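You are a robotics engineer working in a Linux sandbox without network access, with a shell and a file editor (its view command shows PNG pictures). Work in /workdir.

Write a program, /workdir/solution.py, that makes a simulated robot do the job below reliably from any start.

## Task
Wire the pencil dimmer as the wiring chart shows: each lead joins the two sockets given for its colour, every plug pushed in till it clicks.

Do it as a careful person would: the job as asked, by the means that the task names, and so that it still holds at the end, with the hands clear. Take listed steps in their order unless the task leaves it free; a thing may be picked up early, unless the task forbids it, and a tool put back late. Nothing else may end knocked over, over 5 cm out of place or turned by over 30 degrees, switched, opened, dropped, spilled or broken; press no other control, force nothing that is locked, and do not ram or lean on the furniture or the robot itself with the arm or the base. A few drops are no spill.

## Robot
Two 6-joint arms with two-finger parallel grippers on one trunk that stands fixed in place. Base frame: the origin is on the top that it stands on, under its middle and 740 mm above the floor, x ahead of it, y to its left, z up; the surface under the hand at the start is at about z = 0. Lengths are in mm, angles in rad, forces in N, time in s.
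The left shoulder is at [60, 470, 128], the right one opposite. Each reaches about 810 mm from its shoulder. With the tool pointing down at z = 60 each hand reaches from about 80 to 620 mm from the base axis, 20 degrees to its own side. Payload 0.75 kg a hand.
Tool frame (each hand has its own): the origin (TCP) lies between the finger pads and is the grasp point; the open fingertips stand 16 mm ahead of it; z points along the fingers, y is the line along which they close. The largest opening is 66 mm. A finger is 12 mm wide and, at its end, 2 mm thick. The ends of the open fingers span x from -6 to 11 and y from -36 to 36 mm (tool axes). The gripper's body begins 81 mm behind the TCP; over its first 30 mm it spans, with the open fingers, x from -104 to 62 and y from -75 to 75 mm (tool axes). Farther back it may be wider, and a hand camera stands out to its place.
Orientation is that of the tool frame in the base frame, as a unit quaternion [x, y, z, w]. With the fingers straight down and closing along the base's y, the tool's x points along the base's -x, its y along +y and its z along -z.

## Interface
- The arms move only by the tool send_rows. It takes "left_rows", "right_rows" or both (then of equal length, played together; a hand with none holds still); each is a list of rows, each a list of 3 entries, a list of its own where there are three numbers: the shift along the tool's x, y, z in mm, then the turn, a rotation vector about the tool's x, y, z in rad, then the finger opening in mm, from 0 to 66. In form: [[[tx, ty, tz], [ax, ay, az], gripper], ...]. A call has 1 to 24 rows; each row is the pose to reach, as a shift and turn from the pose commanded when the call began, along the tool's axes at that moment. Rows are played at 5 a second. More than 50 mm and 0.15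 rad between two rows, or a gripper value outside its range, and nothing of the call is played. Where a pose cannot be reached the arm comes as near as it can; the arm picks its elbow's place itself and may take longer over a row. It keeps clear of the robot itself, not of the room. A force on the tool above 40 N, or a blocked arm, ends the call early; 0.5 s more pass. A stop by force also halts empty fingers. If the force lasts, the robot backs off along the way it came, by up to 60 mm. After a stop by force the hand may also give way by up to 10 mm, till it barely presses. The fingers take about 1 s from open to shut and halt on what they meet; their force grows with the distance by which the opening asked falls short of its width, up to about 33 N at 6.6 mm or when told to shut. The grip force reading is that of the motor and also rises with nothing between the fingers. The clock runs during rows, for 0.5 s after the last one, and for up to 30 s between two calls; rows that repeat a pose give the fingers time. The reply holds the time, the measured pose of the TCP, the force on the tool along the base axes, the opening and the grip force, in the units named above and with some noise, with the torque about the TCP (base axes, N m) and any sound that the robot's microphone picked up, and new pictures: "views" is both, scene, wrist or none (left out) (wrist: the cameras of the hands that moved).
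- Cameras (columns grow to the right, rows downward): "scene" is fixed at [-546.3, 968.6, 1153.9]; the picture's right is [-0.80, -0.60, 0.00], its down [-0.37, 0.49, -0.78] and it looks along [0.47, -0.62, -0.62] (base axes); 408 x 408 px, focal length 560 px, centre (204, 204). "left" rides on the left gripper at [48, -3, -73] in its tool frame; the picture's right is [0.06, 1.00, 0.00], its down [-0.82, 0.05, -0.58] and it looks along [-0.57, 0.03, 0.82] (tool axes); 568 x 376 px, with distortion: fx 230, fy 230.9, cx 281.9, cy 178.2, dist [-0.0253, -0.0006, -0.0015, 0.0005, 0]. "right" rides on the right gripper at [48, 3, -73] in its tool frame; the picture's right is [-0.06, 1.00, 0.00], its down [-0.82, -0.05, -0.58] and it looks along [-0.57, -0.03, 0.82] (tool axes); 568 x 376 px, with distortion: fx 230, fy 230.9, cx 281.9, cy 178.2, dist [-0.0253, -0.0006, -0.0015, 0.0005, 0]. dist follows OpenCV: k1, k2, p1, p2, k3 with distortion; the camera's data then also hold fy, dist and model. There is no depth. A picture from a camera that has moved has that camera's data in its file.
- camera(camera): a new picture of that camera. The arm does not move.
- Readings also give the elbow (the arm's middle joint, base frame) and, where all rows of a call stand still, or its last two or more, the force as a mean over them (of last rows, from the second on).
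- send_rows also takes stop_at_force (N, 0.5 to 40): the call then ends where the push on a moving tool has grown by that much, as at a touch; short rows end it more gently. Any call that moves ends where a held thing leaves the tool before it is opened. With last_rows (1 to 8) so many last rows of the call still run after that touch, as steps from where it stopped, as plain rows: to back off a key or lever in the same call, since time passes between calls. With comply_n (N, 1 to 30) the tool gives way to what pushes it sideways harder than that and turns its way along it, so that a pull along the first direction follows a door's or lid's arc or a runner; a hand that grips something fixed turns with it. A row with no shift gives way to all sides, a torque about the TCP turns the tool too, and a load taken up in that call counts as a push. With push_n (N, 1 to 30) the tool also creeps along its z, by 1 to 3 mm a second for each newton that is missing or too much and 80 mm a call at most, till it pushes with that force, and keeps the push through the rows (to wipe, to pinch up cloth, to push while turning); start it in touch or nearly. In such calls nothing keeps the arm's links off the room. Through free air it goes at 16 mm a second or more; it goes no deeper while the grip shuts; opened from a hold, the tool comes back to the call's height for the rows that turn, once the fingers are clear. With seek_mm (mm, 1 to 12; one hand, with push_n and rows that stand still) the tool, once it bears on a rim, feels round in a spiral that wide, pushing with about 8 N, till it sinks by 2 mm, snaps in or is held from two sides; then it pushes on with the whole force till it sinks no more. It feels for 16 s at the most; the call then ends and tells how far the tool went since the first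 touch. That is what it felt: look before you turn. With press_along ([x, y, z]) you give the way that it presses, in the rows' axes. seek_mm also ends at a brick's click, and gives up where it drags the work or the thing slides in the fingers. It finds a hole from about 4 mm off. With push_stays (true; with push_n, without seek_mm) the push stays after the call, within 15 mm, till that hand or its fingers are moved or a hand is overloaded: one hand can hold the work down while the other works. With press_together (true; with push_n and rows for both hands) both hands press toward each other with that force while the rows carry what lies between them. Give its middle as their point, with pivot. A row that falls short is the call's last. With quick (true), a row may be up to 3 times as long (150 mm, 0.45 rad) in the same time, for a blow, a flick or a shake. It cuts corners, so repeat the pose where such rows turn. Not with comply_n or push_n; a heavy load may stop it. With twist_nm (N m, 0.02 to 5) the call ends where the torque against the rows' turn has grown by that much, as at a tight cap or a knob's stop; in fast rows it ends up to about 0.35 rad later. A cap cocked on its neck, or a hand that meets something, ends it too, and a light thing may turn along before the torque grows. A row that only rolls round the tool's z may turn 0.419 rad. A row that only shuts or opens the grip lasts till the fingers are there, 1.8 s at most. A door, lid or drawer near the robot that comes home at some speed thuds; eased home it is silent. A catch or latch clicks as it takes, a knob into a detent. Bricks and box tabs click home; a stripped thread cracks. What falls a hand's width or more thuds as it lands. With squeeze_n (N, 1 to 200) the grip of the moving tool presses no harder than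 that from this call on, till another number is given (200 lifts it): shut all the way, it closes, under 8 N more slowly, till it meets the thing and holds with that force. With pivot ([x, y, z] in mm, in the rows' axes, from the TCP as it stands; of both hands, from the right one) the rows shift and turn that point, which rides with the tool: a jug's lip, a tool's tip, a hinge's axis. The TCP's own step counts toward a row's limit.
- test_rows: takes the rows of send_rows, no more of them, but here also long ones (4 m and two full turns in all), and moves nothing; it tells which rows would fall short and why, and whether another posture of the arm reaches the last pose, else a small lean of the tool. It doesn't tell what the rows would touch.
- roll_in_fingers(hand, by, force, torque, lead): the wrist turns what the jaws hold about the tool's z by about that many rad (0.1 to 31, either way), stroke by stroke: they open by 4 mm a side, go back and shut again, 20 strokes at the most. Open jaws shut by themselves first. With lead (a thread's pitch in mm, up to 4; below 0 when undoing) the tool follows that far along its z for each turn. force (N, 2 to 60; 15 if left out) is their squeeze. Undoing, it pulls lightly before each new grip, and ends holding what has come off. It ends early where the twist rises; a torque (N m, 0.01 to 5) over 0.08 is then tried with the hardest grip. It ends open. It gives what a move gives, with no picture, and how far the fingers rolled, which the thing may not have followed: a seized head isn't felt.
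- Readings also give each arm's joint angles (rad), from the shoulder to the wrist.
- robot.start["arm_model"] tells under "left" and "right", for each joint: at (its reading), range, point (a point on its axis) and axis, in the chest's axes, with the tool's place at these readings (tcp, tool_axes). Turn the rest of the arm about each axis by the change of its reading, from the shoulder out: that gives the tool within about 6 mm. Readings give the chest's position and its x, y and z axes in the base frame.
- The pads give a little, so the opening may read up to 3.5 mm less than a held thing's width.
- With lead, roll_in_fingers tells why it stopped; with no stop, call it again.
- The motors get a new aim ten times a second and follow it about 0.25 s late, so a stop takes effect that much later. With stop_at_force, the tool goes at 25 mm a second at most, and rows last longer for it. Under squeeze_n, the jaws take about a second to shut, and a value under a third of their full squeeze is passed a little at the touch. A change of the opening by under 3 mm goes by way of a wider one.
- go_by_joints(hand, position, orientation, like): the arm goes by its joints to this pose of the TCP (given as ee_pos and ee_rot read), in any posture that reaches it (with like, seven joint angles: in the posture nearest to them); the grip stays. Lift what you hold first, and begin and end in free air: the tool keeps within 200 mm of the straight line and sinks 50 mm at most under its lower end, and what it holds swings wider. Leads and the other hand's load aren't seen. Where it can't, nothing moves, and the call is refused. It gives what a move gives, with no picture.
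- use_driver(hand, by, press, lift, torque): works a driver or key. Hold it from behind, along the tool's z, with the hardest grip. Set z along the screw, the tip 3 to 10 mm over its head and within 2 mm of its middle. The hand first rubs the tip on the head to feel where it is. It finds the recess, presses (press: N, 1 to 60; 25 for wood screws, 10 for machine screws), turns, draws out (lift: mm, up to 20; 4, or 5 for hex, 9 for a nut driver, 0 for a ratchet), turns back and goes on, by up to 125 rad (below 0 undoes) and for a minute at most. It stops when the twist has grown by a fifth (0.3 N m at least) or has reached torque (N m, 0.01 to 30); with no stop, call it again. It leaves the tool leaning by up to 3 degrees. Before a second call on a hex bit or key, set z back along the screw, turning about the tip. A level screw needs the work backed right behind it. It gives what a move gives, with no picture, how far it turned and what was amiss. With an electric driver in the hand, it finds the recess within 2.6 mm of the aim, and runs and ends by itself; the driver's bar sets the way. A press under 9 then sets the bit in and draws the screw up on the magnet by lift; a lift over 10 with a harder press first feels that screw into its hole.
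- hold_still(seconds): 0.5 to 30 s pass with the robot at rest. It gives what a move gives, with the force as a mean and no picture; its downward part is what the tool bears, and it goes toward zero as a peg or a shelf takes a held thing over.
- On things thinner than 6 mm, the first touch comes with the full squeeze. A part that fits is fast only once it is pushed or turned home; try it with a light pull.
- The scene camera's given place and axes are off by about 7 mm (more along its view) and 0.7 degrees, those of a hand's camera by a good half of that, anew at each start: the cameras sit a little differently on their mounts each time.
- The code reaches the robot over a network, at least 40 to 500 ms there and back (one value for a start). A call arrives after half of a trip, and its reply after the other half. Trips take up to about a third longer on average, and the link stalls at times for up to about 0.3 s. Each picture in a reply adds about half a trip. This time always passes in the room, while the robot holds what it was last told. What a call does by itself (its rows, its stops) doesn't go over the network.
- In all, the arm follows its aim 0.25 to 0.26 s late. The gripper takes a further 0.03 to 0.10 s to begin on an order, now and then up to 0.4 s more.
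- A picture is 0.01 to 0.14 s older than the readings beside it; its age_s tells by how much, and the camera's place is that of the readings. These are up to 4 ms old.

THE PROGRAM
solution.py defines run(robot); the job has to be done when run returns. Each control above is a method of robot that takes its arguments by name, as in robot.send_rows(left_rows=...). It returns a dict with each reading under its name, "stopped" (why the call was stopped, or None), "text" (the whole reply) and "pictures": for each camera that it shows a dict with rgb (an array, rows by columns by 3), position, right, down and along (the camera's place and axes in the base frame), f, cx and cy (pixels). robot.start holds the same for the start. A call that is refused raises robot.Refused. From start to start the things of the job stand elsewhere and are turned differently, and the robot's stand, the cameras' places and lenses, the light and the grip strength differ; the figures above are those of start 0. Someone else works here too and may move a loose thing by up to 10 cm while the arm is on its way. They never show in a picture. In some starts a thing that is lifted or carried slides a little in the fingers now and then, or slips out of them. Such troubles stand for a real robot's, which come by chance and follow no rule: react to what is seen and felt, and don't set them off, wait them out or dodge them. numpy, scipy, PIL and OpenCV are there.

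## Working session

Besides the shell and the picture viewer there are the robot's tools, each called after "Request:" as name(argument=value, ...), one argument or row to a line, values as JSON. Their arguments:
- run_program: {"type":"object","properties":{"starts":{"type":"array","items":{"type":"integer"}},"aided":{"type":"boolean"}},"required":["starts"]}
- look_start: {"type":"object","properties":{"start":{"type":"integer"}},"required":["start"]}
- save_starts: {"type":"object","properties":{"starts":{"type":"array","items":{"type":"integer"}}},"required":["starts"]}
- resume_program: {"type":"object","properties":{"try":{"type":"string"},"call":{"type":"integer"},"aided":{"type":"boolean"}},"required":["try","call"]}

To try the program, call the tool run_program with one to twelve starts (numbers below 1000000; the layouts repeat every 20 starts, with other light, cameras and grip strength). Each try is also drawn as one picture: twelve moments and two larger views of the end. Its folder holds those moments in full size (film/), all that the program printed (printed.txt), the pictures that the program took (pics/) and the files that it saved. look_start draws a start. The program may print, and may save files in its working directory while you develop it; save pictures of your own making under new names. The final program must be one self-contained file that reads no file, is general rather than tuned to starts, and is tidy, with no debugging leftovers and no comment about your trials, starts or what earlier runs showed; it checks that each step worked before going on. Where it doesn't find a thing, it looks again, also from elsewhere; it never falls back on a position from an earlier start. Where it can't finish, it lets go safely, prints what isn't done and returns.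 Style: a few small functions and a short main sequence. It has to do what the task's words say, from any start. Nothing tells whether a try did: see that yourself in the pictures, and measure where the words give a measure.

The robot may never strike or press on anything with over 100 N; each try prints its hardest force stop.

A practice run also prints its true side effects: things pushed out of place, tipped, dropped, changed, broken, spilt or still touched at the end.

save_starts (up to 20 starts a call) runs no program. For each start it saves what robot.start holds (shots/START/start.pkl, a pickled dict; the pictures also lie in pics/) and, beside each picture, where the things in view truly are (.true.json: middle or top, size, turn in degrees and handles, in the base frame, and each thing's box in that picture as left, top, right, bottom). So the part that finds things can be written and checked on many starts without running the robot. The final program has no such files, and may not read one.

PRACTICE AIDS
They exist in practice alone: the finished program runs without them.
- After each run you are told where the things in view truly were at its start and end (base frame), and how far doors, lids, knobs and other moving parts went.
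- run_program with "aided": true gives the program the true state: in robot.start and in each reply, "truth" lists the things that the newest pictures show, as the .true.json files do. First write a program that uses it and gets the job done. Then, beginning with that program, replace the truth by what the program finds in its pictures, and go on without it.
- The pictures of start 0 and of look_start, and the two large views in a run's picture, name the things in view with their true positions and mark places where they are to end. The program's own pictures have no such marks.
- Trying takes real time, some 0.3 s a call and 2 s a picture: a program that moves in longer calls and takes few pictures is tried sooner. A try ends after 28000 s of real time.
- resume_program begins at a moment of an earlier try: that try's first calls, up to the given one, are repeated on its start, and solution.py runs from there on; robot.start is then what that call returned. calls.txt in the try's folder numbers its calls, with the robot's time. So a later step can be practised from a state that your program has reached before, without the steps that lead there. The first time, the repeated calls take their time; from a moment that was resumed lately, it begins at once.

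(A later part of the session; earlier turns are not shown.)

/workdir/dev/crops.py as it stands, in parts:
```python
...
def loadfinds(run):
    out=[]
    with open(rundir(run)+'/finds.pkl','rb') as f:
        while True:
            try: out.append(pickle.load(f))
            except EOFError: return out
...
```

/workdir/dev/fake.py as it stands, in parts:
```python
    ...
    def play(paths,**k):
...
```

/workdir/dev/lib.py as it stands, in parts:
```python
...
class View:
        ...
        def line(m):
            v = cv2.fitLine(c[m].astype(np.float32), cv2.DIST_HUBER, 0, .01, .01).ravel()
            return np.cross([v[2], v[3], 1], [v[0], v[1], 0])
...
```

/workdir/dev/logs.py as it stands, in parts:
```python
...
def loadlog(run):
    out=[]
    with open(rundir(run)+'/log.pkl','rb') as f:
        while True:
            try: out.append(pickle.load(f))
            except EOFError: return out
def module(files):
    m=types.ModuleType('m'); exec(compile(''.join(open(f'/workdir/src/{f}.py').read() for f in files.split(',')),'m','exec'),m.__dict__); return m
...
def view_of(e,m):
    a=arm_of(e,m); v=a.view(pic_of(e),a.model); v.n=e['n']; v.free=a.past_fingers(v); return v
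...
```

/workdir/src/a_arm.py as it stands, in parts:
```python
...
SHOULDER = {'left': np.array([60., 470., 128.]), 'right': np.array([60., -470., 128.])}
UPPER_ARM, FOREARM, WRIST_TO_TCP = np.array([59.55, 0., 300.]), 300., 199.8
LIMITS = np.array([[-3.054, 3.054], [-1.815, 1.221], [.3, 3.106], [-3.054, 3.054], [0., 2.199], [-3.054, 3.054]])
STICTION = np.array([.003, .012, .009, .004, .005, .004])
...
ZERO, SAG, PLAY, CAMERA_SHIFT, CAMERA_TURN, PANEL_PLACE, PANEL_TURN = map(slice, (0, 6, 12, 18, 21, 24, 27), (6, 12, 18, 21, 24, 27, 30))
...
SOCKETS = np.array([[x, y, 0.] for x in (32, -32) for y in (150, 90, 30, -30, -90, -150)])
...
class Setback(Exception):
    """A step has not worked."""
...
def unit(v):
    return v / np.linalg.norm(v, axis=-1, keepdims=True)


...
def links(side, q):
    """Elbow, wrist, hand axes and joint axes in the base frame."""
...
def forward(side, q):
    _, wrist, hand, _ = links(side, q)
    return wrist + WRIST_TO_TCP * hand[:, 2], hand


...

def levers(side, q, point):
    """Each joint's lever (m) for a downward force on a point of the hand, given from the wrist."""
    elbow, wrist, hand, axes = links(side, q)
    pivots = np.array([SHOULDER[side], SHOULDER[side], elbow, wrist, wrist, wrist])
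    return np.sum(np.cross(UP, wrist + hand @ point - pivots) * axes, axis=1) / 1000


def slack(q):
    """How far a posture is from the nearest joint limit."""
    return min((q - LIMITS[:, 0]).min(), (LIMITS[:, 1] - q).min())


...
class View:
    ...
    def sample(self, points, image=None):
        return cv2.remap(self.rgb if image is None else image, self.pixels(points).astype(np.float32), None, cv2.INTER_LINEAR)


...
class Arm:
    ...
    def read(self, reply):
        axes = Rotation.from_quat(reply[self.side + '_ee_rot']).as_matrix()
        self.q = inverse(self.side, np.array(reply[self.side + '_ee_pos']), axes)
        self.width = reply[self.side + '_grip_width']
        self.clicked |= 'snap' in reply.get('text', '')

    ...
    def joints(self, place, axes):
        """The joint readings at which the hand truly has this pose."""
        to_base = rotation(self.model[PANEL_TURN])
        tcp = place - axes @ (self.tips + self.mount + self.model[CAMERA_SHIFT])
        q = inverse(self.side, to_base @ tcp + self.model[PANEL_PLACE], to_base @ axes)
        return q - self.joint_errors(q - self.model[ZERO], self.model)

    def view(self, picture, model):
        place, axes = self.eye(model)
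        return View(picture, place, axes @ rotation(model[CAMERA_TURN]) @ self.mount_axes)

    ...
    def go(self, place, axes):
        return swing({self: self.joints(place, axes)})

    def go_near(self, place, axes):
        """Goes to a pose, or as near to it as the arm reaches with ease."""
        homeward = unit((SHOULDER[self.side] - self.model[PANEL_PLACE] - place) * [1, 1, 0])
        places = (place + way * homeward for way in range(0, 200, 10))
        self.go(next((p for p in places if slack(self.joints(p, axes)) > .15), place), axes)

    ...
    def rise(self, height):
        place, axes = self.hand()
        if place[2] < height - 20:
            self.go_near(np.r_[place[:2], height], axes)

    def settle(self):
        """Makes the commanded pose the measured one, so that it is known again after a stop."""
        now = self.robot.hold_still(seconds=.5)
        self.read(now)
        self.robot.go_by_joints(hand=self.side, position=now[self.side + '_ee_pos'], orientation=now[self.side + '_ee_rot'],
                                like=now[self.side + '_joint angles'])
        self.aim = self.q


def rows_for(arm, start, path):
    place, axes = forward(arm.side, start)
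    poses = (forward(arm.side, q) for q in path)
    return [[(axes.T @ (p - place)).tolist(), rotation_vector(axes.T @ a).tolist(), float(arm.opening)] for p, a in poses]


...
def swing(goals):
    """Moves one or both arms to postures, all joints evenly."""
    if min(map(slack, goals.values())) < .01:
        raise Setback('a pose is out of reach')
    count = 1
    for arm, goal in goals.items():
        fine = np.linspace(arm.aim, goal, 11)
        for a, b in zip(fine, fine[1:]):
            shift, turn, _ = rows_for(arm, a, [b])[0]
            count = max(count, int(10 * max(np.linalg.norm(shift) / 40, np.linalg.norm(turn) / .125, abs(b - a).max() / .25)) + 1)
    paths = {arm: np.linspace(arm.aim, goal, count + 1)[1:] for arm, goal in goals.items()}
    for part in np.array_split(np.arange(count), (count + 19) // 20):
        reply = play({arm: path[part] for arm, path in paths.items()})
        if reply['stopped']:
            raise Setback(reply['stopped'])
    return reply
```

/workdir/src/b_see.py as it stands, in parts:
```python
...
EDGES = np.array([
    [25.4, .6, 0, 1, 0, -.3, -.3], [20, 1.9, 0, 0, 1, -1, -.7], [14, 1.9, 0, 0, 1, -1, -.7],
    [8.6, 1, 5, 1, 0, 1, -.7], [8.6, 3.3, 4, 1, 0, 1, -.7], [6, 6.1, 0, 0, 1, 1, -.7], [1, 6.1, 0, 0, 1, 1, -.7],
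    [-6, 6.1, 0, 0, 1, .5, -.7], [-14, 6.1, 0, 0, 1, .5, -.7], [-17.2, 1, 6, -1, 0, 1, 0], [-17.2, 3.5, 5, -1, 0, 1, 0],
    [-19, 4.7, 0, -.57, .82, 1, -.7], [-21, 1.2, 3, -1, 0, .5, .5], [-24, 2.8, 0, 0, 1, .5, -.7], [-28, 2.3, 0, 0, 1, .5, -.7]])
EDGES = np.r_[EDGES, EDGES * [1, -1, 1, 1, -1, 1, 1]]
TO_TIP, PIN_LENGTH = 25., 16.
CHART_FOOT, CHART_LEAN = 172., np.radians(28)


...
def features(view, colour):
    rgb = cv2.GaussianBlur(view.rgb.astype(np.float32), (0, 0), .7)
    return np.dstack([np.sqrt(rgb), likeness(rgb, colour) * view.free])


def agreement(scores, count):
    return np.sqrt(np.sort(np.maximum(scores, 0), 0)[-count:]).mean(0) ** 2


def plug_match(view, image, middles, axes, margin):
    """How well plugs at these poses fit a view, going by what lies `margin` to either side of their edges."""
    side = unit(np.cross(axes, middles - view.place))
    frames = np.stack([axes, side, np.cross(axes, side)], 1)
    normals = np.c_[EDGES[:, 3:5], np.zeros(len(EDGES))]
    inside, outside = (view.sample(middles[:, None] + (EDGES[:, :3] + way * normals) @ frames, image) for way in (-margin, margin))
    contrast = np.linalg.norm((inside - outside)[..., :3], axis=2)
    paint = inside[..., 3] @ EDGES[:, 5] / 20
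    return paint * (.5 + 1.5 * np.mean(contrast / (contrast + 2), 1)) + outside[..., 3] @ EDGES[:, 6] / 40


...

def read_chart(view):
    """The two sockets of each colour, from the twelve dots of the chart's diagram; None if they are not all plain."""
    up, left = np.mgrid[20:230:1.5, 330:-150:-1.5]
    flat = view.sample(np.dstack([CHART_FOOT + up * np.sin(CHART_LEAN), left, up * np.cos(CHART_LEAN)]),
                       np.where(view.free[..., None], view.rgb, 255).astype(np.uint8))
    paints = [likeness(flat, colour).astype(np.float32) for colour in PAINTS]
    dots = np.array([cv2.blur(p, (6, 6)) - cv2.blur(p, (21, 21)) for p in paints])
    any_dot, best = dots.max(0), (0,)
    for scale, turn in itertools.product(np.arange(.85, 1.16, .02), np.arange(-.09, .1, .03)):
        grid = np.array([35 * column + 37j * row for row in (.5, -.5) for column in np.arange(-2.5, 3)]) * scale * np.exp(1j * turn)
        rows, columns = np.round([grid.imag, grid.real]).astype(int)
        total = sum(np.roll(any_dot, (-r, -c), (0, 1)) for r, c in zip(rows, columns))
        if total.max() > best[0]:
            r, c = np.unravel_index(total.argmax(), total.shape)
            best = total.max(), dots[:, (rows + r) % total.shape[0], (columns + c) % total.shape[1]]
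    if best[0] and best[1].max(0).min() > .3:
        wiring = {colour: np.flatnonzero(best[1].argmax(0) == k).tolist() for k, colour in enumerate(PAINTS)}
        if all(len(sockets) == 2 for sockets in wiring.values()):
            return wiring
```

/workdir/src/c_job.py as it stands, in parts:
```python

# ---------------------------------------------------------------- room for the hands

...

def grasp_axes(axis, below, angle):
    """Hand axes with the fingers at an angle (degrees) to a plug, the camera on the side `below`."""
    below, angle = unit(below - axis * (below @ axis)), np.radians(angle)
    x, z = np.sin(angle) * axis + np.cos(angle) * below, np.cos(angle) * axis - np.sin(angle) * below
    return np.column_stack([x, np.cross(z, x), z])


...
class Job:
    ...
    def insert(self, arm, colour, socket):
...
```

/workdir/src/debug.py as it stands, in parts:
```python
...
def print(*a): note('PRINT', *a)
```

```bash
cd /workdir && python3 - <<'E'
import re
p='src/a_arm.py'; s=open(p).read()
s=s.replace("[.3, 3.106]","[.3, 2.85]")
old=s[s.index("def levers("):s.index("def slack(")]
new='''def sweeps(side, q, point):
    """How a point of the hand, given from the wrist, moves for a rad of each joint."""
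    elbow, wrist, hand, axes = links(side, q)
    return np.cross(axes, wrist + hand @ point - [SHOULDER[side], SHOULDER[side], elbow, wrist, wrist, wrist])


def levers(side, q, point):
    """Each joint's lever (m) for a downward force on a point of the hand."""
    return -sweeps(side, q, point)[:, 2] / 1000


def straight(side, start, goal, count):
    """Postures from start to goal in which the wrist turns evenly while the fingers follow a straight line."""
    path = np.linspace(start, goal, count + 1)
    for q, place in zip(path, np.linspace(forward(side, start)[0], forward(side, goal)[0], count + 1)):
        for _ in range(4):
            q[:3] += np.linalg.solve(sweeps(side, q, [0, 0, WRIST_TO_TCP])[:3].T, place - forward(side, q)[0]).clip(-.3, .3)
            q.clip(*LIMITS.T, out=q)
    return path


'''
s=s.replace(old,new)
old=s[s.index("    def settle("):s.index("def rows_for(")]
s=s.replace(old,"\n").replace("axes)\n\n\n\ndef rows_for","axes)\n\n\ndef rows_for")
s=s.replace('''    """Moves one or both arms to postures, all joints evenly."""''','''    """Moves one or both hands straight to postures."""''')
s=s.replace("fine = np.linspace(arm.aim, goal, 11)","fine = straight(arm.side, arm.aim, goal, 6)").replace("int(10 * max(np.linalg","int(6 * max(np.linalg")
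s=s.replace("np.linspace(arm.aim, goal, count + 1)[1:]","straight(arm.side, arm.aim, goal, count)[1:]")
s=s.replace('''        places = (place + way * homeward for way in range(0, 200, 10))
        self.go(next((p for p in places if slack(self.joints(p, axes)) > .15), place), axes)''','''        places = (place + way * homeward for way in sorted(range(-200, 200, 10), key=abs))
        self.go(next((p for p in places if slack(self.joints(p, axes)) > .12), place), axes)''')
open(p,'w').write(s)
E
grep -n "would meet" runs/01[34]*/notes.txt | cut -c1-260 | awk 'NR%4==1' | head -20; python3 dev/fake.py
```

```text
runs/014_start13/notes.txt:418:355 step.pick_up.nudge R 440.4 [-118.1 -242.6   -2.8] lag [  3  36  16  13 -33 -33] F [ 3 -1  7] w 27.8 right hand out of reach, approached as far as the arm can: row 1 (row 1: the arm would meet the robot's body; short by 6.0 mm
runs/014_start7/notes.txt:677:561 step.pick_up.nudge R 682.6 [-115.1 -242.5    2. ] lag [ 12 102  29  54 -77 -94] F [2 0 8] w 27.6 right hand out of reach, approached as far as the arm can: row 1 (row 1: the arm would meet the robot's body; short by 7.0 mm and
-45 time 569.1999999999996 {3: (30, 16), 5: (30, 15), 2: (40, 15), 4: (30, 16), 9: (0, 14), 11: (25, 15), 8: (30, 14), 10: (0, 14), 12: (10, 14), 6: (60, 15), 7: (75, 16), 1: (65, 15)}
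   pick_up:592 [463.2    8.96   0.2 ]
   grip:324 [13.43  8.96  0.2 ]
   sight:622 [24.97 55.01  0.4 ]
   sight:623 [22.03 41.82  0.47]
   sight:625 [10.37 53.48  0.56]
   take:644 [39.53 54.83  0.29]
   take:649 [22.25 50.62  0.31]
   present:616 [36.88 87.82  0.37]
-95 time 572.9999999999997 {3: (30, 16), 5: (30, 15), 2: (40, 15), 4: (30, 16), 9: (0, 14), 11: (25, 15), 8: (30, 14), 10: (0, 14), 12: (0, 16), 6: (60, 15), 7: (80, 16), 1: (70, 13)}
   pick_up:592 [416.94   8.96   0.2 ]
   grip:324 [11.79  8.96  0.2 ]
   sight:622 [13.11 52.11  0.33]
   sight:623 [22.03 32.26  0.38]
   sight:625 [10.37 35.48  0.45]
   take:644 [39.53 38.56  0.21]
   take:649 [21.03 51.02  0.24]
   present:616 [23.37 87.82  0.36]
   let_go:672 [ 37.63 101.99   0.4 ]
-145 time 577.9999999999995 {3: (30, 16), 5: (25, 12), 2: (40, 15), 4: (25, 13), 9: (85, 13), 11: (5, 15), 8: (30, 14), 10: (0, 14), 12: (85, 16), 6: (65, 15), 7: (45, 13), 1: (75, 12)}
   pick_up:592 [371.65   8.96   0.23]
   grip:324 [7.75 8.96 0.23]
   sight:623 [22.03 15.77  0.32]
   sight:625 [10.37 35.48  0.36]
   take:644 [39.53 38.86  0.23]
   take:649 [17.12 51.02  0.24]
   insert:689 [30.58 45.45  0.33]
   let_go:672 [ 27.23 101.77   0.43]
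```

```bash
cd /workdir && sed -n 416,428p runs/014_start13/notes.txt | cut -c1-560; sed -n 675,682p runs/014_start7/notes.txt | cut -c1-560; grep -c "out of reach" runs/014_start*/notes.txt; grep -n "pick_up.nudge\|shut.grip" runs/014_start13/notes.txt | tail -12 | cut -c1-200
```

```text
  FIND [353] yellow 0.94 [-119.3 -241.5  -14.3] [ -2  99 -13] err [-3.7  0.5  0.4] ang [7.3 0.8]
354 step.pick_up.nudge R 439.6 [-116.6 -243.1    3.9] lag [  1   8  10  -6 -12   3] F [ 2 -3  6] w 27.8
355 step.pick_up.nudge R 440.4 [-118.1 -242.6   -2.8] lag [  3  36  16  13 -33 -33] F [ 3 -1  7] w 27.8 right hand out of reach, approached as far as the arm can: row 1 (row 1: the arm would meet the robot's body; short by 6.0 mm and 0.0 rad)
356 step.pick_up.nudge R 441.2 [-117.8 -242.1   -3. ] lag [ -5  74  27  40 -58 -84] F [ 2 -4  6] w 27.8 right hand out of reach, approached as far as the arm can: row 1 (row 1: the arm would meet the robot's body; short by 8.0 mm and 0.0 rad)
357 step.pick_up.nudge R 441.9 [-118.3 -242.1   -3.3] lag [  -7   91   28   51  -67 -103] F [ 3 -3  7] w 27.8 right hand out of reach, approached as far as the arm can: row 1 (row 1: the arm would meet the robot's body; short by 3.0 mm and 0.0 rad)
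358 pick_up.shut.grip R 443.1 [-118.4 -242.1   -3.8] lag [ -7  90  25  48 -63 -98] F [ 2 -3  7] w 0.0
SETBACK the fingers have missed the plug
PRINT yellow the fingers have missed the plug
359 wire.recover.grip L 443.9 [-77.8 393.9 170.3] lag [ 1 -3 14  4 -7  8] F [ 2 -2  0] w 65.9
360 wire.recover.grip R 445.9 [-118.3 -242.6   -3.5] lag [ -2  90  26  50 -67 -91] F [-1  3  2] w 28.0
361 wire.recover.park L 446.8 [-77.9 394.1 170.3] lag [ 0 -2 13  4 -8  8] F [ 2 -2  0] w 65.9
362 rise.go_near.go R 448.3 [-119.8 -242.7  144.6] lag [ 14  12  38  -5 -56 -20] F [ 1  3 -8] w 28.0
363 wire.recover.park R 453.2 [ -81.  -206.2  186.3] lag [ 17  17  44  -9 -58  18] F [-7 -6 -8] w 65.9
559 step.pick_up.nudge R 680.9 [-114.8 -242.7    4.1] lag [-1 15  3 -7 -3  7] F [2 0 8] w 27.6
560 step.pick_up.nudge R 681.8 [-114.9 -242.8    3.1] lag [ 11  68  18  27 -50 -52] F [ 2 -2  8] w 27.6 right hand out of reach, approached as far as the arm can: row 1 (row 1: the arm would meet the robot's body; short by 11.0 mm and 0.017 rad)
561 step.pick_up.nudge R 682.6 [-115.1 -242.5    2. ] lag [ 12 102  29  54 -77 -94] F [2 0 8] w 27.6 right hand out of reach, approached as far as the arm can: row 1 (row 1: the arm would meet the robot's body; short by 7.0 mm and 0.0 rad)
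562 step.pick_up.nudge R 683.4 [-115.3 -242.5    1.8] lag [  12  119   31   67  -88 -115] F [ 2 -1  8] w 27.6
563 pick_up.shut.grip R 684.5 [-115.  -242.8    0.9] lag [  11  119   29   64  -81 -114] F [ 3 -1  7] w 0.0
SETBACK the fingers have missed the plug
Traceback (most recent call last):
  File "solution.py", line 921, in _step
runs/014_start0/notes.txt:0
runs/014_start13/notes.txt:3
runs/014_start2/notes.txt:0
runs/014_start5/notes.txt:0
runs/014_start6/notes.txt:0
runs/014_start7/notes.txt:2
522:445 step.pick_up.nudge R 551.6 [-123.  -242.6   -6.2] lag [   3   94   35   74  -83 -110] F [ 0 -3  6] w 28.0
523:446 pick_up.shut.grip R 552.7 [-123.2 -242.6   -6.4] lag [   3   94   34   73  -82 -109] F [ 0 -1  4] w 0.0
570:486 step.pick_up.nudge R 605.0 [-121.6 -242.7   17.6] lag [   7   97   40   61  -87 -100] F [ 1 -3  6] w 28.0
571:487 step.pick_up.nudge R 605.8 [-122.6 -242.5    3.4] lag [   2   94   38   68  -85 -102] F [2 0 7] w 28.0
572:488 step.pick_up.nudge R 606.6 [-124.3 -242.6   -3.7] lag [   2  106   33   75  -85 -109] F [2 0 6] w 28.0
573:489 step.pick_up.nudge R 607.4 [-123.9 -242.5   -6. ] lag [   8  105   35   77  -90 -117] F [ 1 -2  8] w 28.0
574:490 pick_up.shut.grip R 608.5 [-124.2 -242.4   -6.2] lag [   7  106   34   77  -88 -118] F [ 3 -2  4] w 0.0
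621:530 step.pick_up.nudge R 658.6 [ -81.3 -242.1   18. ] lag [  7  91  42  60 -90 -95] F [ 2 -2  6] w 28.0
622:531 step.pick_up.nudge R 659.5 [ -83.3 -241.9    3.2] lag [  4  93  33  60 -81 -89] F [1 0 6] w 28.0
623:532 step.pick_up.nudge R 660.3 [ -83.5 -242.4   -5.4] lag [  5  90  29  61 -74 -88] F [ 3 -2  6] w 28.0
624:533 step.pick_up.nudge R 661.1 [ -83.5 -241.8   -8.8] lag [  6  82  19  63 -78 -92] F [-10   0   3] w 28.0
625:534 pick_up.shut.grip R 662.3 [ -81.  -241.    -7.6] lag [  6  81  22  53 -78 -92] F [-7 -1  4] w 0.0
```

```bash
cd /workdir && python3 - <<'E'
p='src/a_arm.py'; s=open(p).read()
s=s.replace("[.3, 2.85]","[.4, 2.78]")
s=s.replace('''    """How far a posture is from the nearest joint limit."""
    return min((q - LIMITS[:, 0]).min(), (LIMITS[:, 1] - q).min())''','''    """How far a posture is from the nearest joint limit; the elbow needs only half as much room as the others."""
    return min(np.minimum(q - LIMITS[:, 0], LIMITS[:, 1] - q) * [1, 1, 2, 1, 1, 1])''')
s=s.replace("slack(self.joints(p, axes)) > .12","slack(self.joints(p, axes)) > .15")
s=s.replace('''            self.go_near(np.r_[place[:2], height], axes)
''','''            self.go_near(np.r_[place[:2], height], axes)

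    def settle(self):
        """Ends a small move by the faintest force: after a stop the commanded pose is known again, as the measured one."""
        self.aim = self.q
        play({self: [self.q - [0, way, 0, 0, 0, 0] for way in (.05, .01)]}, stop_at_force=.5)
''')
s=s.replace('''        if reply['stopped']:
            raise Setback(reply['stopped'])
''','''        if reply['stopped']:
            raise Setback(reply['stopped'])
        if 'out of reach' in reply['text']:
            for arm in goals:
                arm.settle()
            raise Setback('a move has fallen short')
''')
open(p,'w').write(s)
E
python3 dev/fake.py
cat > dev/sv.py <<'E'
"""survey evaluation"""
import sys; sys.path.insert(0,'/workdir/dev')
from crops import *
import time
np.set_printoptions(precision=1,suppress=True,linewidth=200)
m=module('a_arm,b_see,c_job,debug')
nom={'red':(-98,1),'green':(0,1),'orange':(98,1),'yellow':(-98,-1),'blue':(0,-1),'black':(98,-1)}
if len(sys.argv)>3: exec(sys.argv[3])
for run in sys.argv[1].split(','):
    L={e['n']:e for e in loadlog(run) if 'side' in e}
    S=sorted({tuple(f['views']) for f in loadfinds(run) if len(f['views'])>5})
    V=[view_of(L[n],m) for n in S[0]]
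    for c in sys.argv[2].split(','):
        P=[]; t=time.time(); o=[]
        for _ in range(4):
            p,ax,s=m._find0(V,c,np.array([-50,0,0]),[220,440,33],np.zeros(3),[1,1,.25],[x for x in P],m.W if hasattr(m,'W') else 2); P.append(p)
            d=min(np.linalg.norm(p-[nom[c][0]+k,241.4*nom[c][1],-18]) for k in (21,-21))
            o.append('%.2f '%s+('T%.0f'%d+'!'*int(ax[1]*nom[c][1]>0) if d<15 else str(p.round().astype(int))))
        print(run,c,' | '.join(o),'%.1fs'%(time.time()-t))
E
python3 dev/sv.py 14:0,14:2,14:5,14:6,14:7,14:13 black; python3 dev/logs.py 14:0 3 0.7 20-26
```

```text
-45 time 569.1999999999996 {3: (30, 16), 5: (30, 15), 2: (40, 15), 4: (30, 16), 9: (0, 14), 11: (25, 15), 8: (30, 14), 10: (0, 14), 12: (10, 14), 6: (60, 15), 7: (75, 16), 1: (65, 15)}
   pick_up:601 [463.2    8.96   0.26]
   grip:324 [13.43  8.96  0.26]
   sight:631 [24.97 55.01  0.65]
   sight:632 [22.03 41.82  0.79]
   sight:634 [10.37 53.48  0.72]
   take:653 [39.53 54.83  0.38]
   take:658 [22.25 50.62  0.31]
   present:625 [36.88 87.82  0.37]
-95 time 572.3999999999996 {3: (30, 16), 5: (30, 15), 2: (40, 15), 4: (30, 16), 9: (0, 14), 11: (25, 15), 8: (30, 14), 10: (0, 14), 12: (10, 14), 6: (60, 15), 7: (80, 16), 1: (70, 13)}
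   pick_up:601 [416.94   8.96   0.26]
   grip:324 [13.43  8.96  0.26]
   sight:631 [23.85 52.11  0.51]
   sight:632 [22.03 32.26  0.61]
   sight:634 [10.37 35.48  0.69]
   take:653 [39.53 38.56  0.19]
   take:658 [22.25 51.02  0.26]
   present:625 [36.88 87.82  0.36]
-145 time 576.5999999999996 {3: (30, 16), 5: (25, 12), 2: (40, 15), 4: (25, 13), 9: (85, 13), 11: (15, 16), 8: (30, 14), 10: (0, 14), 12: (75, 16), 6: (60, 15), 7: (45, 13), 1: (75, 12)}
   pick_up:601 [371.65   8.96   0.33]
   grip:324 [9.61 8.96 0.25]
   sight:632 [22.03 15.77  0.5 ]
   sight:634 [10.37 35.48  0.58]
   take:653 [39.53 38.86  0.16]
   take:658 [19.3  51.02  0.21]
   let_go:681 [ 32.66 101.77   0.43]
14:0 black 0.68 [ 85 -93  10] | 0.65 [  65 -101    9] | 0.62 [82 94  9] | 0.58 [  47 -138   26] 8.6s
14:2 black 0.70 [ 87 -96   8] | 0.60 [81 92 10] | 0.59 [  53 -105   22] | 0.58 [  64 -138    8] 6.8s
14:5 black 0.65 [ 84 -92  11] | 0.62 [180 -77  10] | 0.63 [  65 -102    8] | 0.61 [83 96  7] 8.0s
14:6 black 0.64 [  64 -102   10] | 0.66 [180 -76  10] | 0.64 [  63 -103   12] | 0.59 [  49 -104   23] 8.9s
14:7 black 0.71 [ 86 -95   9] | 0.62 [85 95  8] | 0.61 [  54 -103   21] | 0.62 T2 9.2s
14:13 black 0.67 T3 | 0.64 [ 86 -97   7] | 0.65 [162 -80  23] | 0.63 T5 9.3s
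3
```

```bash
cd /workdir && python3 dev/logs.py 14:0 3 0.9 40-52
```

```text
6
```

View /workdir/tmp/v.png

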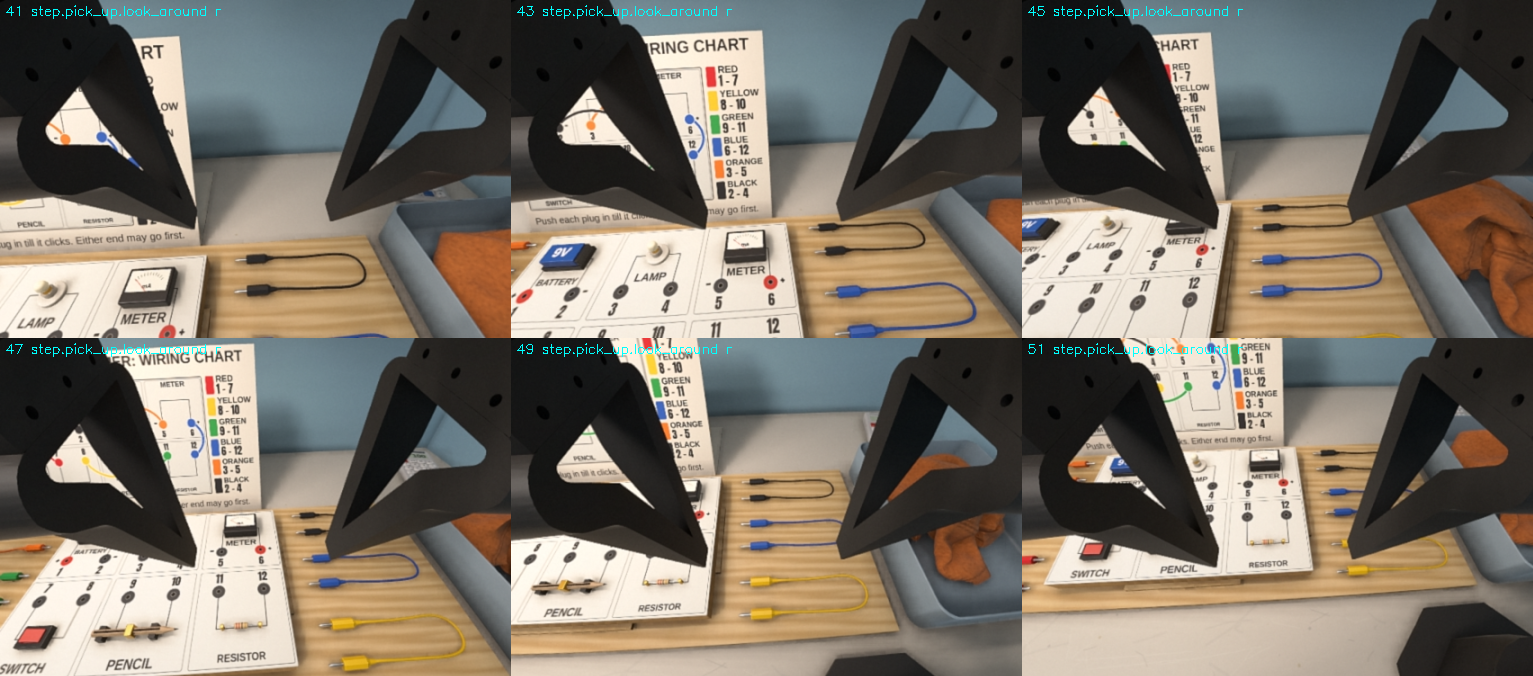

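```bash
cd /workdir && cp src/b_see.py tmp/b_see_14.py && python3 - <<'E'
p='src/c_job.py'; s=open(p).read()
old=s[s.index("# ---------------------------------------------------------------- room for the hands"):s.index("def grasp_axes")]
s=s.replace(old,"# ---------------------------------------------------------------- grips\n\n")
open(p,'w').write(s)
room='''

# ---------------------------------------------------------------- free room

# Blocks: middle x and y, half sizes, top. Table, board and panel; the panel's parts and the bins beside the board.
FLOORS = [(0, 0, 900, 900, -36), (0, 0, 150, 410, -24), (0, 0, 120, 180, 0)]
PARTS = [(-78, 120, 12, 18, 16), (-78, 0, 8, 50, 15), (-78, -120, 4, 26, 12), (78, 0, 18, 150, 30),
         (0, 600, 200, 187, 45), (0, -600, 200, 187, 45)]
CHART_FOOT, CHART_LEAN = 172., np.radians(28)
HAND = np.array([[x, side * y, z] for side in (1, -1) for x, y, z in (
    (0, 15, -6), (11, 0, -25), (11, 23, -25), (-16, 23, -25), (16, 0, -50), (16, 17, -50), (16, 33, -50), (-27, 33, -50),
    (22, 0, -78), (22, 20, -78), (22, 36, -78), (-39, 36, -78), (15, 25, -97), (15, 50, -97), (15, 75, -97), (15, 75, -135),
    (-42, 0, -97), (-42, 40, -97), (-42, 75, -97), (-42, 75, -135), (40, 12, -86), (56, 12, -86), (59, 12, -108),
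    (35, 25, -140), (35, 25, -180), (35, 25, -230), (-35, 25, -230), (-75, 21, -100), (-107, 0, -112), (-107, 21, -112))], float)


def floor_under(place):
    return max(top for x, y, dx, dy, top in FLOORS if abs(place[0] - x) < dx and abs(place[1] - y) < dy)


def room(points, more_blocks=()):
    """Each point's distance from the kit and the chart."""
    blocks = np.array([*FLOORS, *PARTS, *more_blocks])[:, None]
    from_blocks = np.maximum((abs(points[:, :2] - blocks[..., :2]) - blocks[..., 2:4]).max(2), points[:, 2] - blocks[..., 4])
    from_chart = (CHART_FOOT - points[:, 0]) * np.cos(CHART_LEAN) + points[:, 2] * np.sin(CHART_LEAN)
    return np.minimum(from_blocks.min(0), from_chart - 5)


def clearance(arm, place, axes, seated):
    """The least distance of a hand in this pose from the kit, the chart, the seated plugs and the robot's mast."""
    mast = (*-arm.model[PANEL_PLACE][:2], 30, 30, 900)
    return room(place + HAND @ axes.T, [mast, *((*SOCKETS[s, :2], 6, 6, 56) for s in seated)]).min()
'''
p='src/b_see.py'; s=open(p).read()
s=room+s.replace("CHART_FOOT, CHART_LEAN = 172., np.radians(28)\n","")
old=s[s.index("def plug_match"):s.index("def read_chart")]
new='''def plug_match(view, image, middles, axes, blur):
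    """How well plugs at these poses fit a view, going by what lies a pixel and `blur` mm to either side of their edges."""
    side = unit(np.cross(axes, middles - view.place))
    frames = np.stack([axes, side, np.cross(axes, side)], 1)
    edges = middles[:, None] + EDGES[:, :3] @ frames
    margins = EDGES[:, 3:5] @ frames[:, :2] * (blur + np.linalg.norm(middles - view.place, axis=1) / PIX)[:, None, None]
    inside, outside = view.sample(edges - margins, image), view.sample(edges + margins, image)
    contrast = np.linalg.norm((inside - outside)[..., :3], axis=2)
    paint = inside[..., 3] @ EDGES[:, 5] / 20 + outside[..., 3] @ EDGES[:, 6] / OUT
    return paint * (.5 + 1.5 * np.mean(contrast / (contrast + 2), 1))


def find_plug(views, colour, middle, reach, axis, sway, shun=(), witnesses=3):
    """Middle, axis and score of the best plug within `reach` of a place and about `sway` of an axis."""
    dice = np.random.default_rng(0)
    images = [features(view, colour) for view in views]
    middles = middle + dice.uniform(-1, 1, (int(np.prod(np.ones(3) * reach) / 6000) + 2, 1000, 3)) * reach
    middles = middles[agreement([v.sample(middles, i[..., 3].copy()) for v, i in zip(views, images)], witnesses) > .4]
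    middles = middles[room(middles) > 1]
    for place in shun:
        middles = middles[np.linalg.norm(middles - place, axis=1) > 25]
    if not len(middles):
        return middle, axis, 0
    middles = dice.choice(middles, 20000 if np.max(sway) > .2 else 2000)
    axes = unit(axis + dice.normal(size=middles.shape) * sway)
    for step in np.geomspace(3, .05, 14):
        scores = agreement([plug_match(v, i, middles, axes, .5 * step) for v, i in zip(views, images)], witnesses)
        scores *= room(middles) > 1
        best = np.argsort(PRIOR * np.log1p((((axes - axis) / sway) ** 2).sum(1)) - scores)[:25]
        found = middles[best[0]], axes[best[0]], scores[best[0]]
        poses = np.c_[middles, 17 * axes][best]
        trials = dice.choice(poses, (3, 600))
        poses = np.r_[poses, trials[0] + (trials[1] - trials[2]) * dice.random((600, 1)) + step * dice.normal(size=(600, 6))]
        middles, axes = poses[:, :3], unit(poses[:, 3:])
    return found


PRIOR, PIX, OUT = .015, 260, 25


'''
s=s.replace(old,new)
open(p,'w').write(s)
E
(python3 dev/sv.py 14:0,14:2,14:5 black "m.W=3" > tmp/o1 &  python3 dev/sv.py 14:6,14:7,14:13 black "m.W=3" > tmp/o2; wait; cat tmp/o1 tmp/o2)
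```

```text
14:0 black 0.97 T3 | 1.01 [169 -79  20] | 0.90 T3 | 0.76 [  59 -103   17] 17.1s
14:2 black 1.07 [174 -78  16] | 1.00 T3 | 0.91 T2 | 0.96 [167 -79  19] 14.9s
14:5 black 0.98 T5 | 1.04 [174 -78  16] | 0.85 T5 | 0.80 [  59 -102   16] 16.2s
14:6 black 1.08 T3 | 0.99 T4 | 0.97 [168 -79  21] | 0.79 [  59 -102   16] 17.7s
14:7 black 1.12 T4 | 1.09 T1 | 1.12 T1 | 1.03 [173 -78  17] 17.3s
14:13 black 1.14 T3 | 1.11 T2 | 1.02 [173 -78  17] | 0.84 T15 15.2s
```

```bash
cd /workdir && python3 - <<'E'
p='src/b_see.py'; s=open(p).read()
s=s.replace("scores *= room(middles) > 1","scores *= (room(middles) > 1) & (abs(middles - middle) - reach < 4).all(1)")
open(p,'w').write(s)
E
sed -i 's/np.array(\[-50,0,0\]),\[220,440,33\]/np.array([-60,0,0]),[212,440,33]/' dev/sv.py
R=14:0,14:2,14:5,14:6,14:7,14:13
(python3 dev/ev.py $R insert > tmp/o1 & python3 dev/ev.py $R take > tmp/o2; wait; cat tmp/o1 tmp/o2) | cut -c1-190
```

```text
14:0 [87] orange 1.20 [ 0.2 -0.2  0.4  0.4  1.   0.3  0.3] tilt 1 prior [0.  0.5 0.7 0.3] old 1.28
14:0 [103] orange 1.06 [-0.4  0.4  0.6 -0.3  1.7 -0.6  1.2] tilt 1 prior [0.9 1.  0.1 1. ] old 1.11
14:2 [90] orange 1.26 [ 0.4 -0.6  1.  -0.1  0.1  0.4 -0.6] tilt 5 prior [-1.3  0.1  5.6  1.2] old 1.28
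14:2 [106] orange 0.98 [ 0.9 -0.3  1.3  0.4  0.2  1.1 -0.2] tilt 0 prior [-0.6  0.3  0.9 -0.2] old 1.05
14:5 [87] orange 1.13 [ 2.4 -0.1  0.  -4.8  1.1  0.3  0.4] tilt 3 prior [-0.2 -3.8  0.4  0. ] old 1.17
14:5 [147] orange 1.25 [ 1.4  0.1 -0.5  3.9  0.3  3.1  0.3] tilt 8 prior [ 6.4  1.   9.2 10.5] old 1.27
14:5 [170] orange 1.15 [ 2.2 -1.5  0.2  0.3 -1.5  2.4 -2.2] tilt 1 prior [ 1.5 -0.4  2.3  2.5] old 1.17
14:5 [186] orange 1.01 [ 1.8  0.2  0.7 -2.4  0.2  0.7  0.3] tilt 2 prior [ 1.6 -0.1  1.2  2.1] old 1.13
14:6 [90] orange 1.20 [0.  0.6 0.6 2.2 1.4 1.  1.2] tilt 5 prior [0.7 0.4 6.7 3.6] old 1.31
14:6 [106] orange 1.04 [ 1.1  0.   0.4  0.6 -0.4  1.4 -0.1] tilt 1 prior [-0.1  0.7  0.9  0.3] old 1.12
14:6 [113] orange 0.47 [ 9.3 -0.6 -1.   1.8 20.7 10.1  8.4] tilt 88 prior [9.2 5.9 0.5 9.4] old 0.55
14:6 [173] orange 1.21 [-0.5  0.2  0.4 -1.1  0.8 -1.   0.5] tilt 1 prior [ 0.8 -0.1  0.8  1.2] old 1.30
14:6 [191] orange 1.08 [ 1.7 -0.6  0.4  2.4  0.2  2.8 -0.5] tilt 2 prior [ 0.3 -1.1  0.8  0.6] old 1.16
14:7 [90] orange 1.19 [ 1.7 -0.5  0.7 -2.   0.5  0.9 -0.3] tilt 1 prior [-1.2  0.5  0.8 -0.9] old 1.22
14:7 [106] orange 1.02 [-0.8 -0.2  0.6 -1.8  0.2 -1.6 -0.1] tilt 0 prior [0.9 1.4 0.9 1.3] old 1.11
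14:7 [295] black 0.55 vs old [ -8.4  -1.2  -5.4 -11.8  -6.3 -13.6  -3.9]
14:7 [318] black 1.25 vs old [-0.2 -0.  -0.   0.3 -0.2 -0.1 -0.1]
14:7 [333] black 1.34 vs old [-0.1 -0.   0.   0.9 -0.1  0.3 -0.1]
14:7 [409] green 1.13 [ 1.3 -0.4  0.4 -0.2  1.   1.2  0. ] tilt 1 prior [1.  1.  0.3 1.2] old 1.15
14:7 [470] green 1.02 [ 2.6  0.1 -0.3 16.8  1.5  9.9  0.8] tilt 23 prior [ 5.4  0.9 22.6 15.3] old 1.13
14:7 [494] green 0.98 [ 0.9 -0.2  0.7  0.  -0.4  0.9 -0.4] tilt 1 prior [0.4 0.9 0.5 0.6] old 1.04
14:7 [510] green 1.03 [-0.1 -0.   0.3 -0.6  0.1 -0.3  0.1] tilt 0 prior [ 1.5 -0.1  1.1  1.9] old 1.09
14:13 [90] orange 1.08 [0.7 0.2 0.9 0.9 0.3 1.1 0.3] tilt 1 prior [-0.6  1.1  0.7 -0.3] old 1.19
14:13 [108] orange 1.04 [-0.5  0.2  0.7  1.2  0.3  0.1  0.3] tilt 1 prior [1.4 0.6 1.1 1.9] old 1.14
14:13 [157] black 1.19 vs old [-0.4 -0.  -0.2  0.1 -0.1 -0.4 -0.1]
14:13 [180] black 1.02 [-1.3  0.5 -0.3 -2.1 -0.3 -2.2  0.4] tilt 1 prior [1.4 0.5 0.7 1.7] old 1.21
14:13 [230] green 1.04 [ 1.5  0.7  0.6 -2.5  0.5  0.4  1. ] tilt 1 prior [0.5 0.1 0.4 0.7] old 1.09
14:13 [287] green 1.07 [ 1.6  0.1  0.9 -1.1  0.3  1.2  0.3] tilt 0 prior [1.3 0.7 0.5 1.5] old 1.16
14:13 [303] green 1.02 [-0.3  0.2  0.2  1.4 -0.5  0.3 -0. ] tilt 1 prior [1.3 0.5 1.1 1.8] old 1.10
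median [0.9 0.  0.4 0.  0.3 0.9 0.3] mad [1.3 0.3 0.4 1.8 0.7 0.8 0.5]
14:0 [75, 77, 79] orange 1.12 [-0.1 -0.   0.5 -3.3  0.5 -1.5  0.2] tilt 4 prior [-0.3  0.2 -3.  -1.5] old 0.95
14:2 [78, 80, 82] orange 1.00 [ 1.1 -0.3  0.7 -3.2  0.6 -0.3 -0.1] tilt 3 prior [ 0.7  0.2 -2.6 -0.4] old 0.84
14:5 [75, 77, 79] orange 0.99 [1.  0.3 0.5 1.1 1.8 1.4 1.1] tilt 3 prior [1.  0.3 0.8 1.4] old 0.81
14:5 [158, 160, 162] orange 1.15 [ -0.4   0.4   0.3 -15.4  34.   -7.1  15.3] tilt 41 prior [ -0.3   0.2 -15.6  -7.1] old 0.96
14:6 [78, 80, 82] orange 1.05 [ 0.6 -0.3  0.4 -2.7  0.4 -0.6 -0.1] tilt 3 prior [ 0.3 -0.  -3.3 -1.2] old 0.87
14:6 [138, 140, 142] orange 0.65 [-0.6  0.7 -0.1 33.  13.5 13.8  6.6] tilt 41 prior [-0.6 -0.4 33.5 14. ] old 0.60
14:6 [161, 163, 165] orange 1.17 [-0.5  1.1  0.4 -6.  41.  -3.1 19. ] tilt 46 prior [-0.2  0.3 -5.9 -2.8] old 0.93
14:7 [78, 80, 82] orange 1.14 [ 0.3  0.5  0.4 -0.5  0.3  0.1  0.6] tilt 4 prior [0.3 0.1 0.2 0.4] old 0.98
14:7 [223, 225, 227] black 0.99 [ 1.1 -1.2  1.1 -2.3  1.3  0.1 -0.6] tilt 2 prior [ 1.2  1.4 -2.1  0.3] old 0.81
14:7 [283, 285, 287] black 1.02 vs old [-0.2  0.   0.1 -1.4 -0.2 -0.8 -0.1]
14:7 [306, 308, 310] black 1.07 vs old [-0.1  0.   0.   1.2 -1.6  0.5 -0.7]
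14:7 [397, 399, 401] green 1.20 [ 0.4 -0.5  0.4  1.7 -0.8  1.2 -0.8] tilt 3 prior [0.2 0.1 2.1 1.2] old 1.01
14:7 [481, 483, 485] green 0.92 [ 0.  -0.2 -0.3  5.9 37.4  2.6 16.1] tilt 41 prior [ 0.4 -0.3  7.3  3.6] old 0.77
14:13 [78, 80, 82] orange 1.13 [ 0.6 -0.1  0.   1.  -1.1  1.1 -0.6] tilt 4 prior [0.8 0.  1.6 1.5] old 0.98
14:13 [145, 147, 149] black 1.22 vs old [ 0.1 -0.   0.1 -0.4  0.1 -0.1  0. ]
14:13 [218, 220, 222] green 1.15 [ 0.6 -0.3  0.2  1.2 -0.5  1.1 -0.5] tilt 4 prior [0.7 0.  1.5 1.3] old 0.96
14:13 [274, 276, 278] green 1.01 [-0.4 -0.   0.2  5.4 33.8  1.9 14.7] tilt 36 prior [-1.  -0.3  6.   1.6] old 0.80
median [ 0.4 -0.1  0.4  0.2  0.9  0.6  0.4] mad [0.8 0.4 0.2 4.7 2.2 1.5 1.5]
```

```bash
cd /workdir && R=14:0,14:2,14:5,14:6,14:7,14:13
(python3 dev/ev.py 14:5,14:6,14:7,14:13 sight "a[0]=a[0]+[0,0,10];a[1]=[85,85,55]" > tmp/o1 & python3 dev/sv.py 14:0,14:5,14:7 black,yellow,red "m.W=3" > tmp/o2; wait; cat tmp/o1 | sed 's/prior.*old/old/' ; cat tmp/o2) | cut -c1-150
```

```text
14:5 [73, 75] orange 0.92 [ 0.3  0.6 -0.  -4.3  0.4 -1.6  0.8] tilt 3 old 0.71
14:5 [75, 77] orange 0.96 [ 0.3 -0.3  0.   0.2  0.8  0.4  0.1] tilt 3 old 0.74
14:5 [156, 158] orange 1.25 [ 0.4  0.7  0.3  4.5 37.3  2.4 17. ] tilt 41 old 1.05
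14:5 [158, 160] orange 1.22 [ -0.5   0.6   0.3 -27.4  25.8 -12.5  11.8] tilt 41 old 0.96
14:6 [76, 78] orange 1.03 [ 0.4 -0.3  0.6 -0.2 -0.5  0.3 -0.5] tilt 3 old 0.85
14:6 [78, 80] orange 1.04 [ 0.1 -0.5  0.1 -1.2  1.1 -0.4  0. ] tilt 3 old 0.84
14:6 [136, 138] orange 0.61 [-2.5 -0.9 -2.3  9.6 35.7  1.7 14.7] tilt 41 old 0.55
14:6 [138, 140] orange 0.60 [-0.6  0.6 -0.4 35.6  3.2 14.9  2. ] tilt 41 old 0.54
14:6 [157, 159] orange 0.69 [-15.1  12.5   0.5  17.1  31.6  -7.7  26.3] tilt 46 old 0.63
14:6 [159, 161] orange 1.17 [ -0.7   0.9   0.5 -21.4  35.4 -10.1  16.4] tilt 46 old 0.92
14:6 [161, 163] orange 1.17 [ 0.1  1.4  0.3 14.1 39.2  6.2 18.5] tilt 46 old 0.88
14:7 [76, 78] orange 1.11 [-0.1  0.5  0.2 -1.3  0.3 -0.7  0.6] tilt 4 old 0.92
14:7 [78, 80] orange 1.13 [ 0.2  0.3  0.3 -1.5  0.9 -0.5  0.6] tilt 4 old 0.94
14:7 [221, 223] black 0.94 vs old [-0.3  0.4 -0.2 -0.2  1.  -0.4  0.9]
14:7 [223, 225] black 1.02 [ 1.7 -0.9  1.5 -2.3  1.   0.7 -0.5] tilt 2 old 0.78
14:7 [241, 243] black 0.52 vs old [-0.2 -0.   0.  -0.2  0.3 -0.3  0.1]
14:7 [243, 245] black 0.67 vs old [ 0.2 -0.1  0.1 -0.6  0.6 -0.1  0.2]
14:7 [245, 247] black 0.47 vs old [ -4.9  -1.5  -1.  -30.   -4.9 -18.   -3.6]
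14:7 [247, 249] black 0.41 vs old [ -2.2   5.5 -27.5  34.1  17.5  12.7  13.2]
14:7 [249, 251] black 0.47 vs old [ 3.8  0.5 -3.5 16.5  2.8 11.   1.7]
14:7 [251, 253] black 0.46 vs old [-118.6   -0.6   -5.    42.8  -23.9  -99.9  -11. ]
14:7 [260, 262] black 0.61 vs old [-6.1  0.   0.4  4.9 -3.  -3.9 -1.3]
14:7 [262, 264] black 0.56 vs old [ 25.5  -9.6   9.3 -14.1 -43.2  19.3 -28.5]
14:7 [264, 266] black 0.64 vs old [-27.1  51.1  37.6  25.2  47.5 -16.1  71.8]
14:7 [266, 268] black 0.36 vs old [ 24.  -34.6 -10.2 -11.9 -54.4  18.8 -58.4]
14:7 [268, 270] black 0.57 vs old [-41.8 -55.9 -56.8  -1.1  -1.8 -42.3 -56.7]
14:7 [270, 272] black 0.44 vs old [-80.8 -13.4  54.    7.  -12.9 -77.8 -19. ]
14:7 [279, 281] black 0.46 vs old [-31.7  13.5  79.2 -27.9  -2.8 -43.9  12.3]
14:7 [281, 283] black 0.69 vs old [-0.2  0.6 -0.7 -1.6  2.  -0.9  1.4]
14:7 [283, 285] black 0.67 vs old [ 0.8  0.2 -5.1  1.9  1.1  1.7  0.7]
14:7 [304, 306] black 1.03 vs old [-0.2  0.2  0.1 -2.3  3.2 -1.2  1.6]
14:7 [306, 308] black 1.03 vs old [ 0.1  0.3  0.5 -3.7  0.4 -1.5  0.5]
14:7 [395, 397] green 1.09 [-0.5 -0.3  0.1  1.3  0.3  0.  -0.2] tilt 3 old 0.85
14:7 [397, 399] green 1.23 [ 0.4 -0.6  0.3  1.3 -0.7  0.9 -0.9] tilt 3 old 0.96
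14:7 [479, 481] green 0.93 [-0.3 -0.2 -0.1 24.2 28.5 10.3 12.3] tilt 41 old 0.76
14:7 [481, 483] green 0.91 [ 0.  -0.3 -0.4 -8.9 36.8 -3.8 15.7] tilt 41 old 0.71
14:13 [76, 78] orange 1.07 [ 0.3  0.3  0.2  1.1 -0.4  0.7  0.1] tilt 4 old 0.89
14:13 [78, 80] orange 1.10 [ 0.7 -0.4  0.1  0.8 -1.4  1.  -1. ] tilt 4 old 0.93
14:13 [143, 145] black 1.18 vs old [-0.3 -0.  -0.  -1.5 -0.1 -1.  -0.1]
14:13 [145, 147] black 1.23 vs old [-0.5  0.1 -0.2 -1.7  0.1 -1.3  0.2]
14:13 [216, 218] green 1.11 [ 0.  -0.   0.   1.4 -0.2  0.6 -0.1] tilt 4 old 0.85
14:13 [218, 220] green 1.17 [ 0.7 -0.6  0.2  0.6 -0.8  0.9 -0.9] tilt 4 old 0.90
14:13 [270, 272] green 0.34 vs old [-18.4  -2.1  -1.2  14.4 -13.1 -12.1  -7.8]
14:13 [272, 274] green 0.95 [ 2.1  0.2  0.6 -7.1 33.5 -1.  14.8] tilt 36 old 0.74
14:13 [274, 276] green 0.97 [-0.6  0.2  0.1 18.1 29.3  7.3 13. ] tilt 36 old 0.70
median [0.1 0.1 0.2 0.7 1.  0.5 0.7] mad [0.5 0.7 0.2 5.  2.9 1.8 2.4]
14:0 black 0.98 T2 | 0.90 T4 | 0.78 [  59 -102   16] | 0.73 [  59 -139   13] 15.1s
14:0 yellow 0.95 T3 | 0.95 T3 | 0.95 T3 | 0.95 T3 12.2s
14:0 red 1.26 T1 | 0.97 T6 | 1.26 T1 | 1.27 T1 9.5s
14:5 black 0.98 T2 | 0.85 T5 | 0.80 [  59 -102   16] | 0.70 [  59 -140    6] 9.3s
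14:5 yellow 0.95 T3 | 0.95 T3 | 0.95 T3 | 0.95 T3 9.5s
14:5 red 1.25 T2 | 1.06 T2 | 1.25 T2 | 1.25 T2 9.8s
14:7 black 1.12 T4 | 1.09 T1 | 1.05 T3 | 0.80 [156 -81  29] 9.5s
14:7 yellow 0.96 T1 | 0.93 T2 | 0.96 T1 | 0.96 T1 10.2s
14:7 red 1.24 T2 | 1.24 T1 | 1.04 T2 | 1.21 T1 10.1s
```

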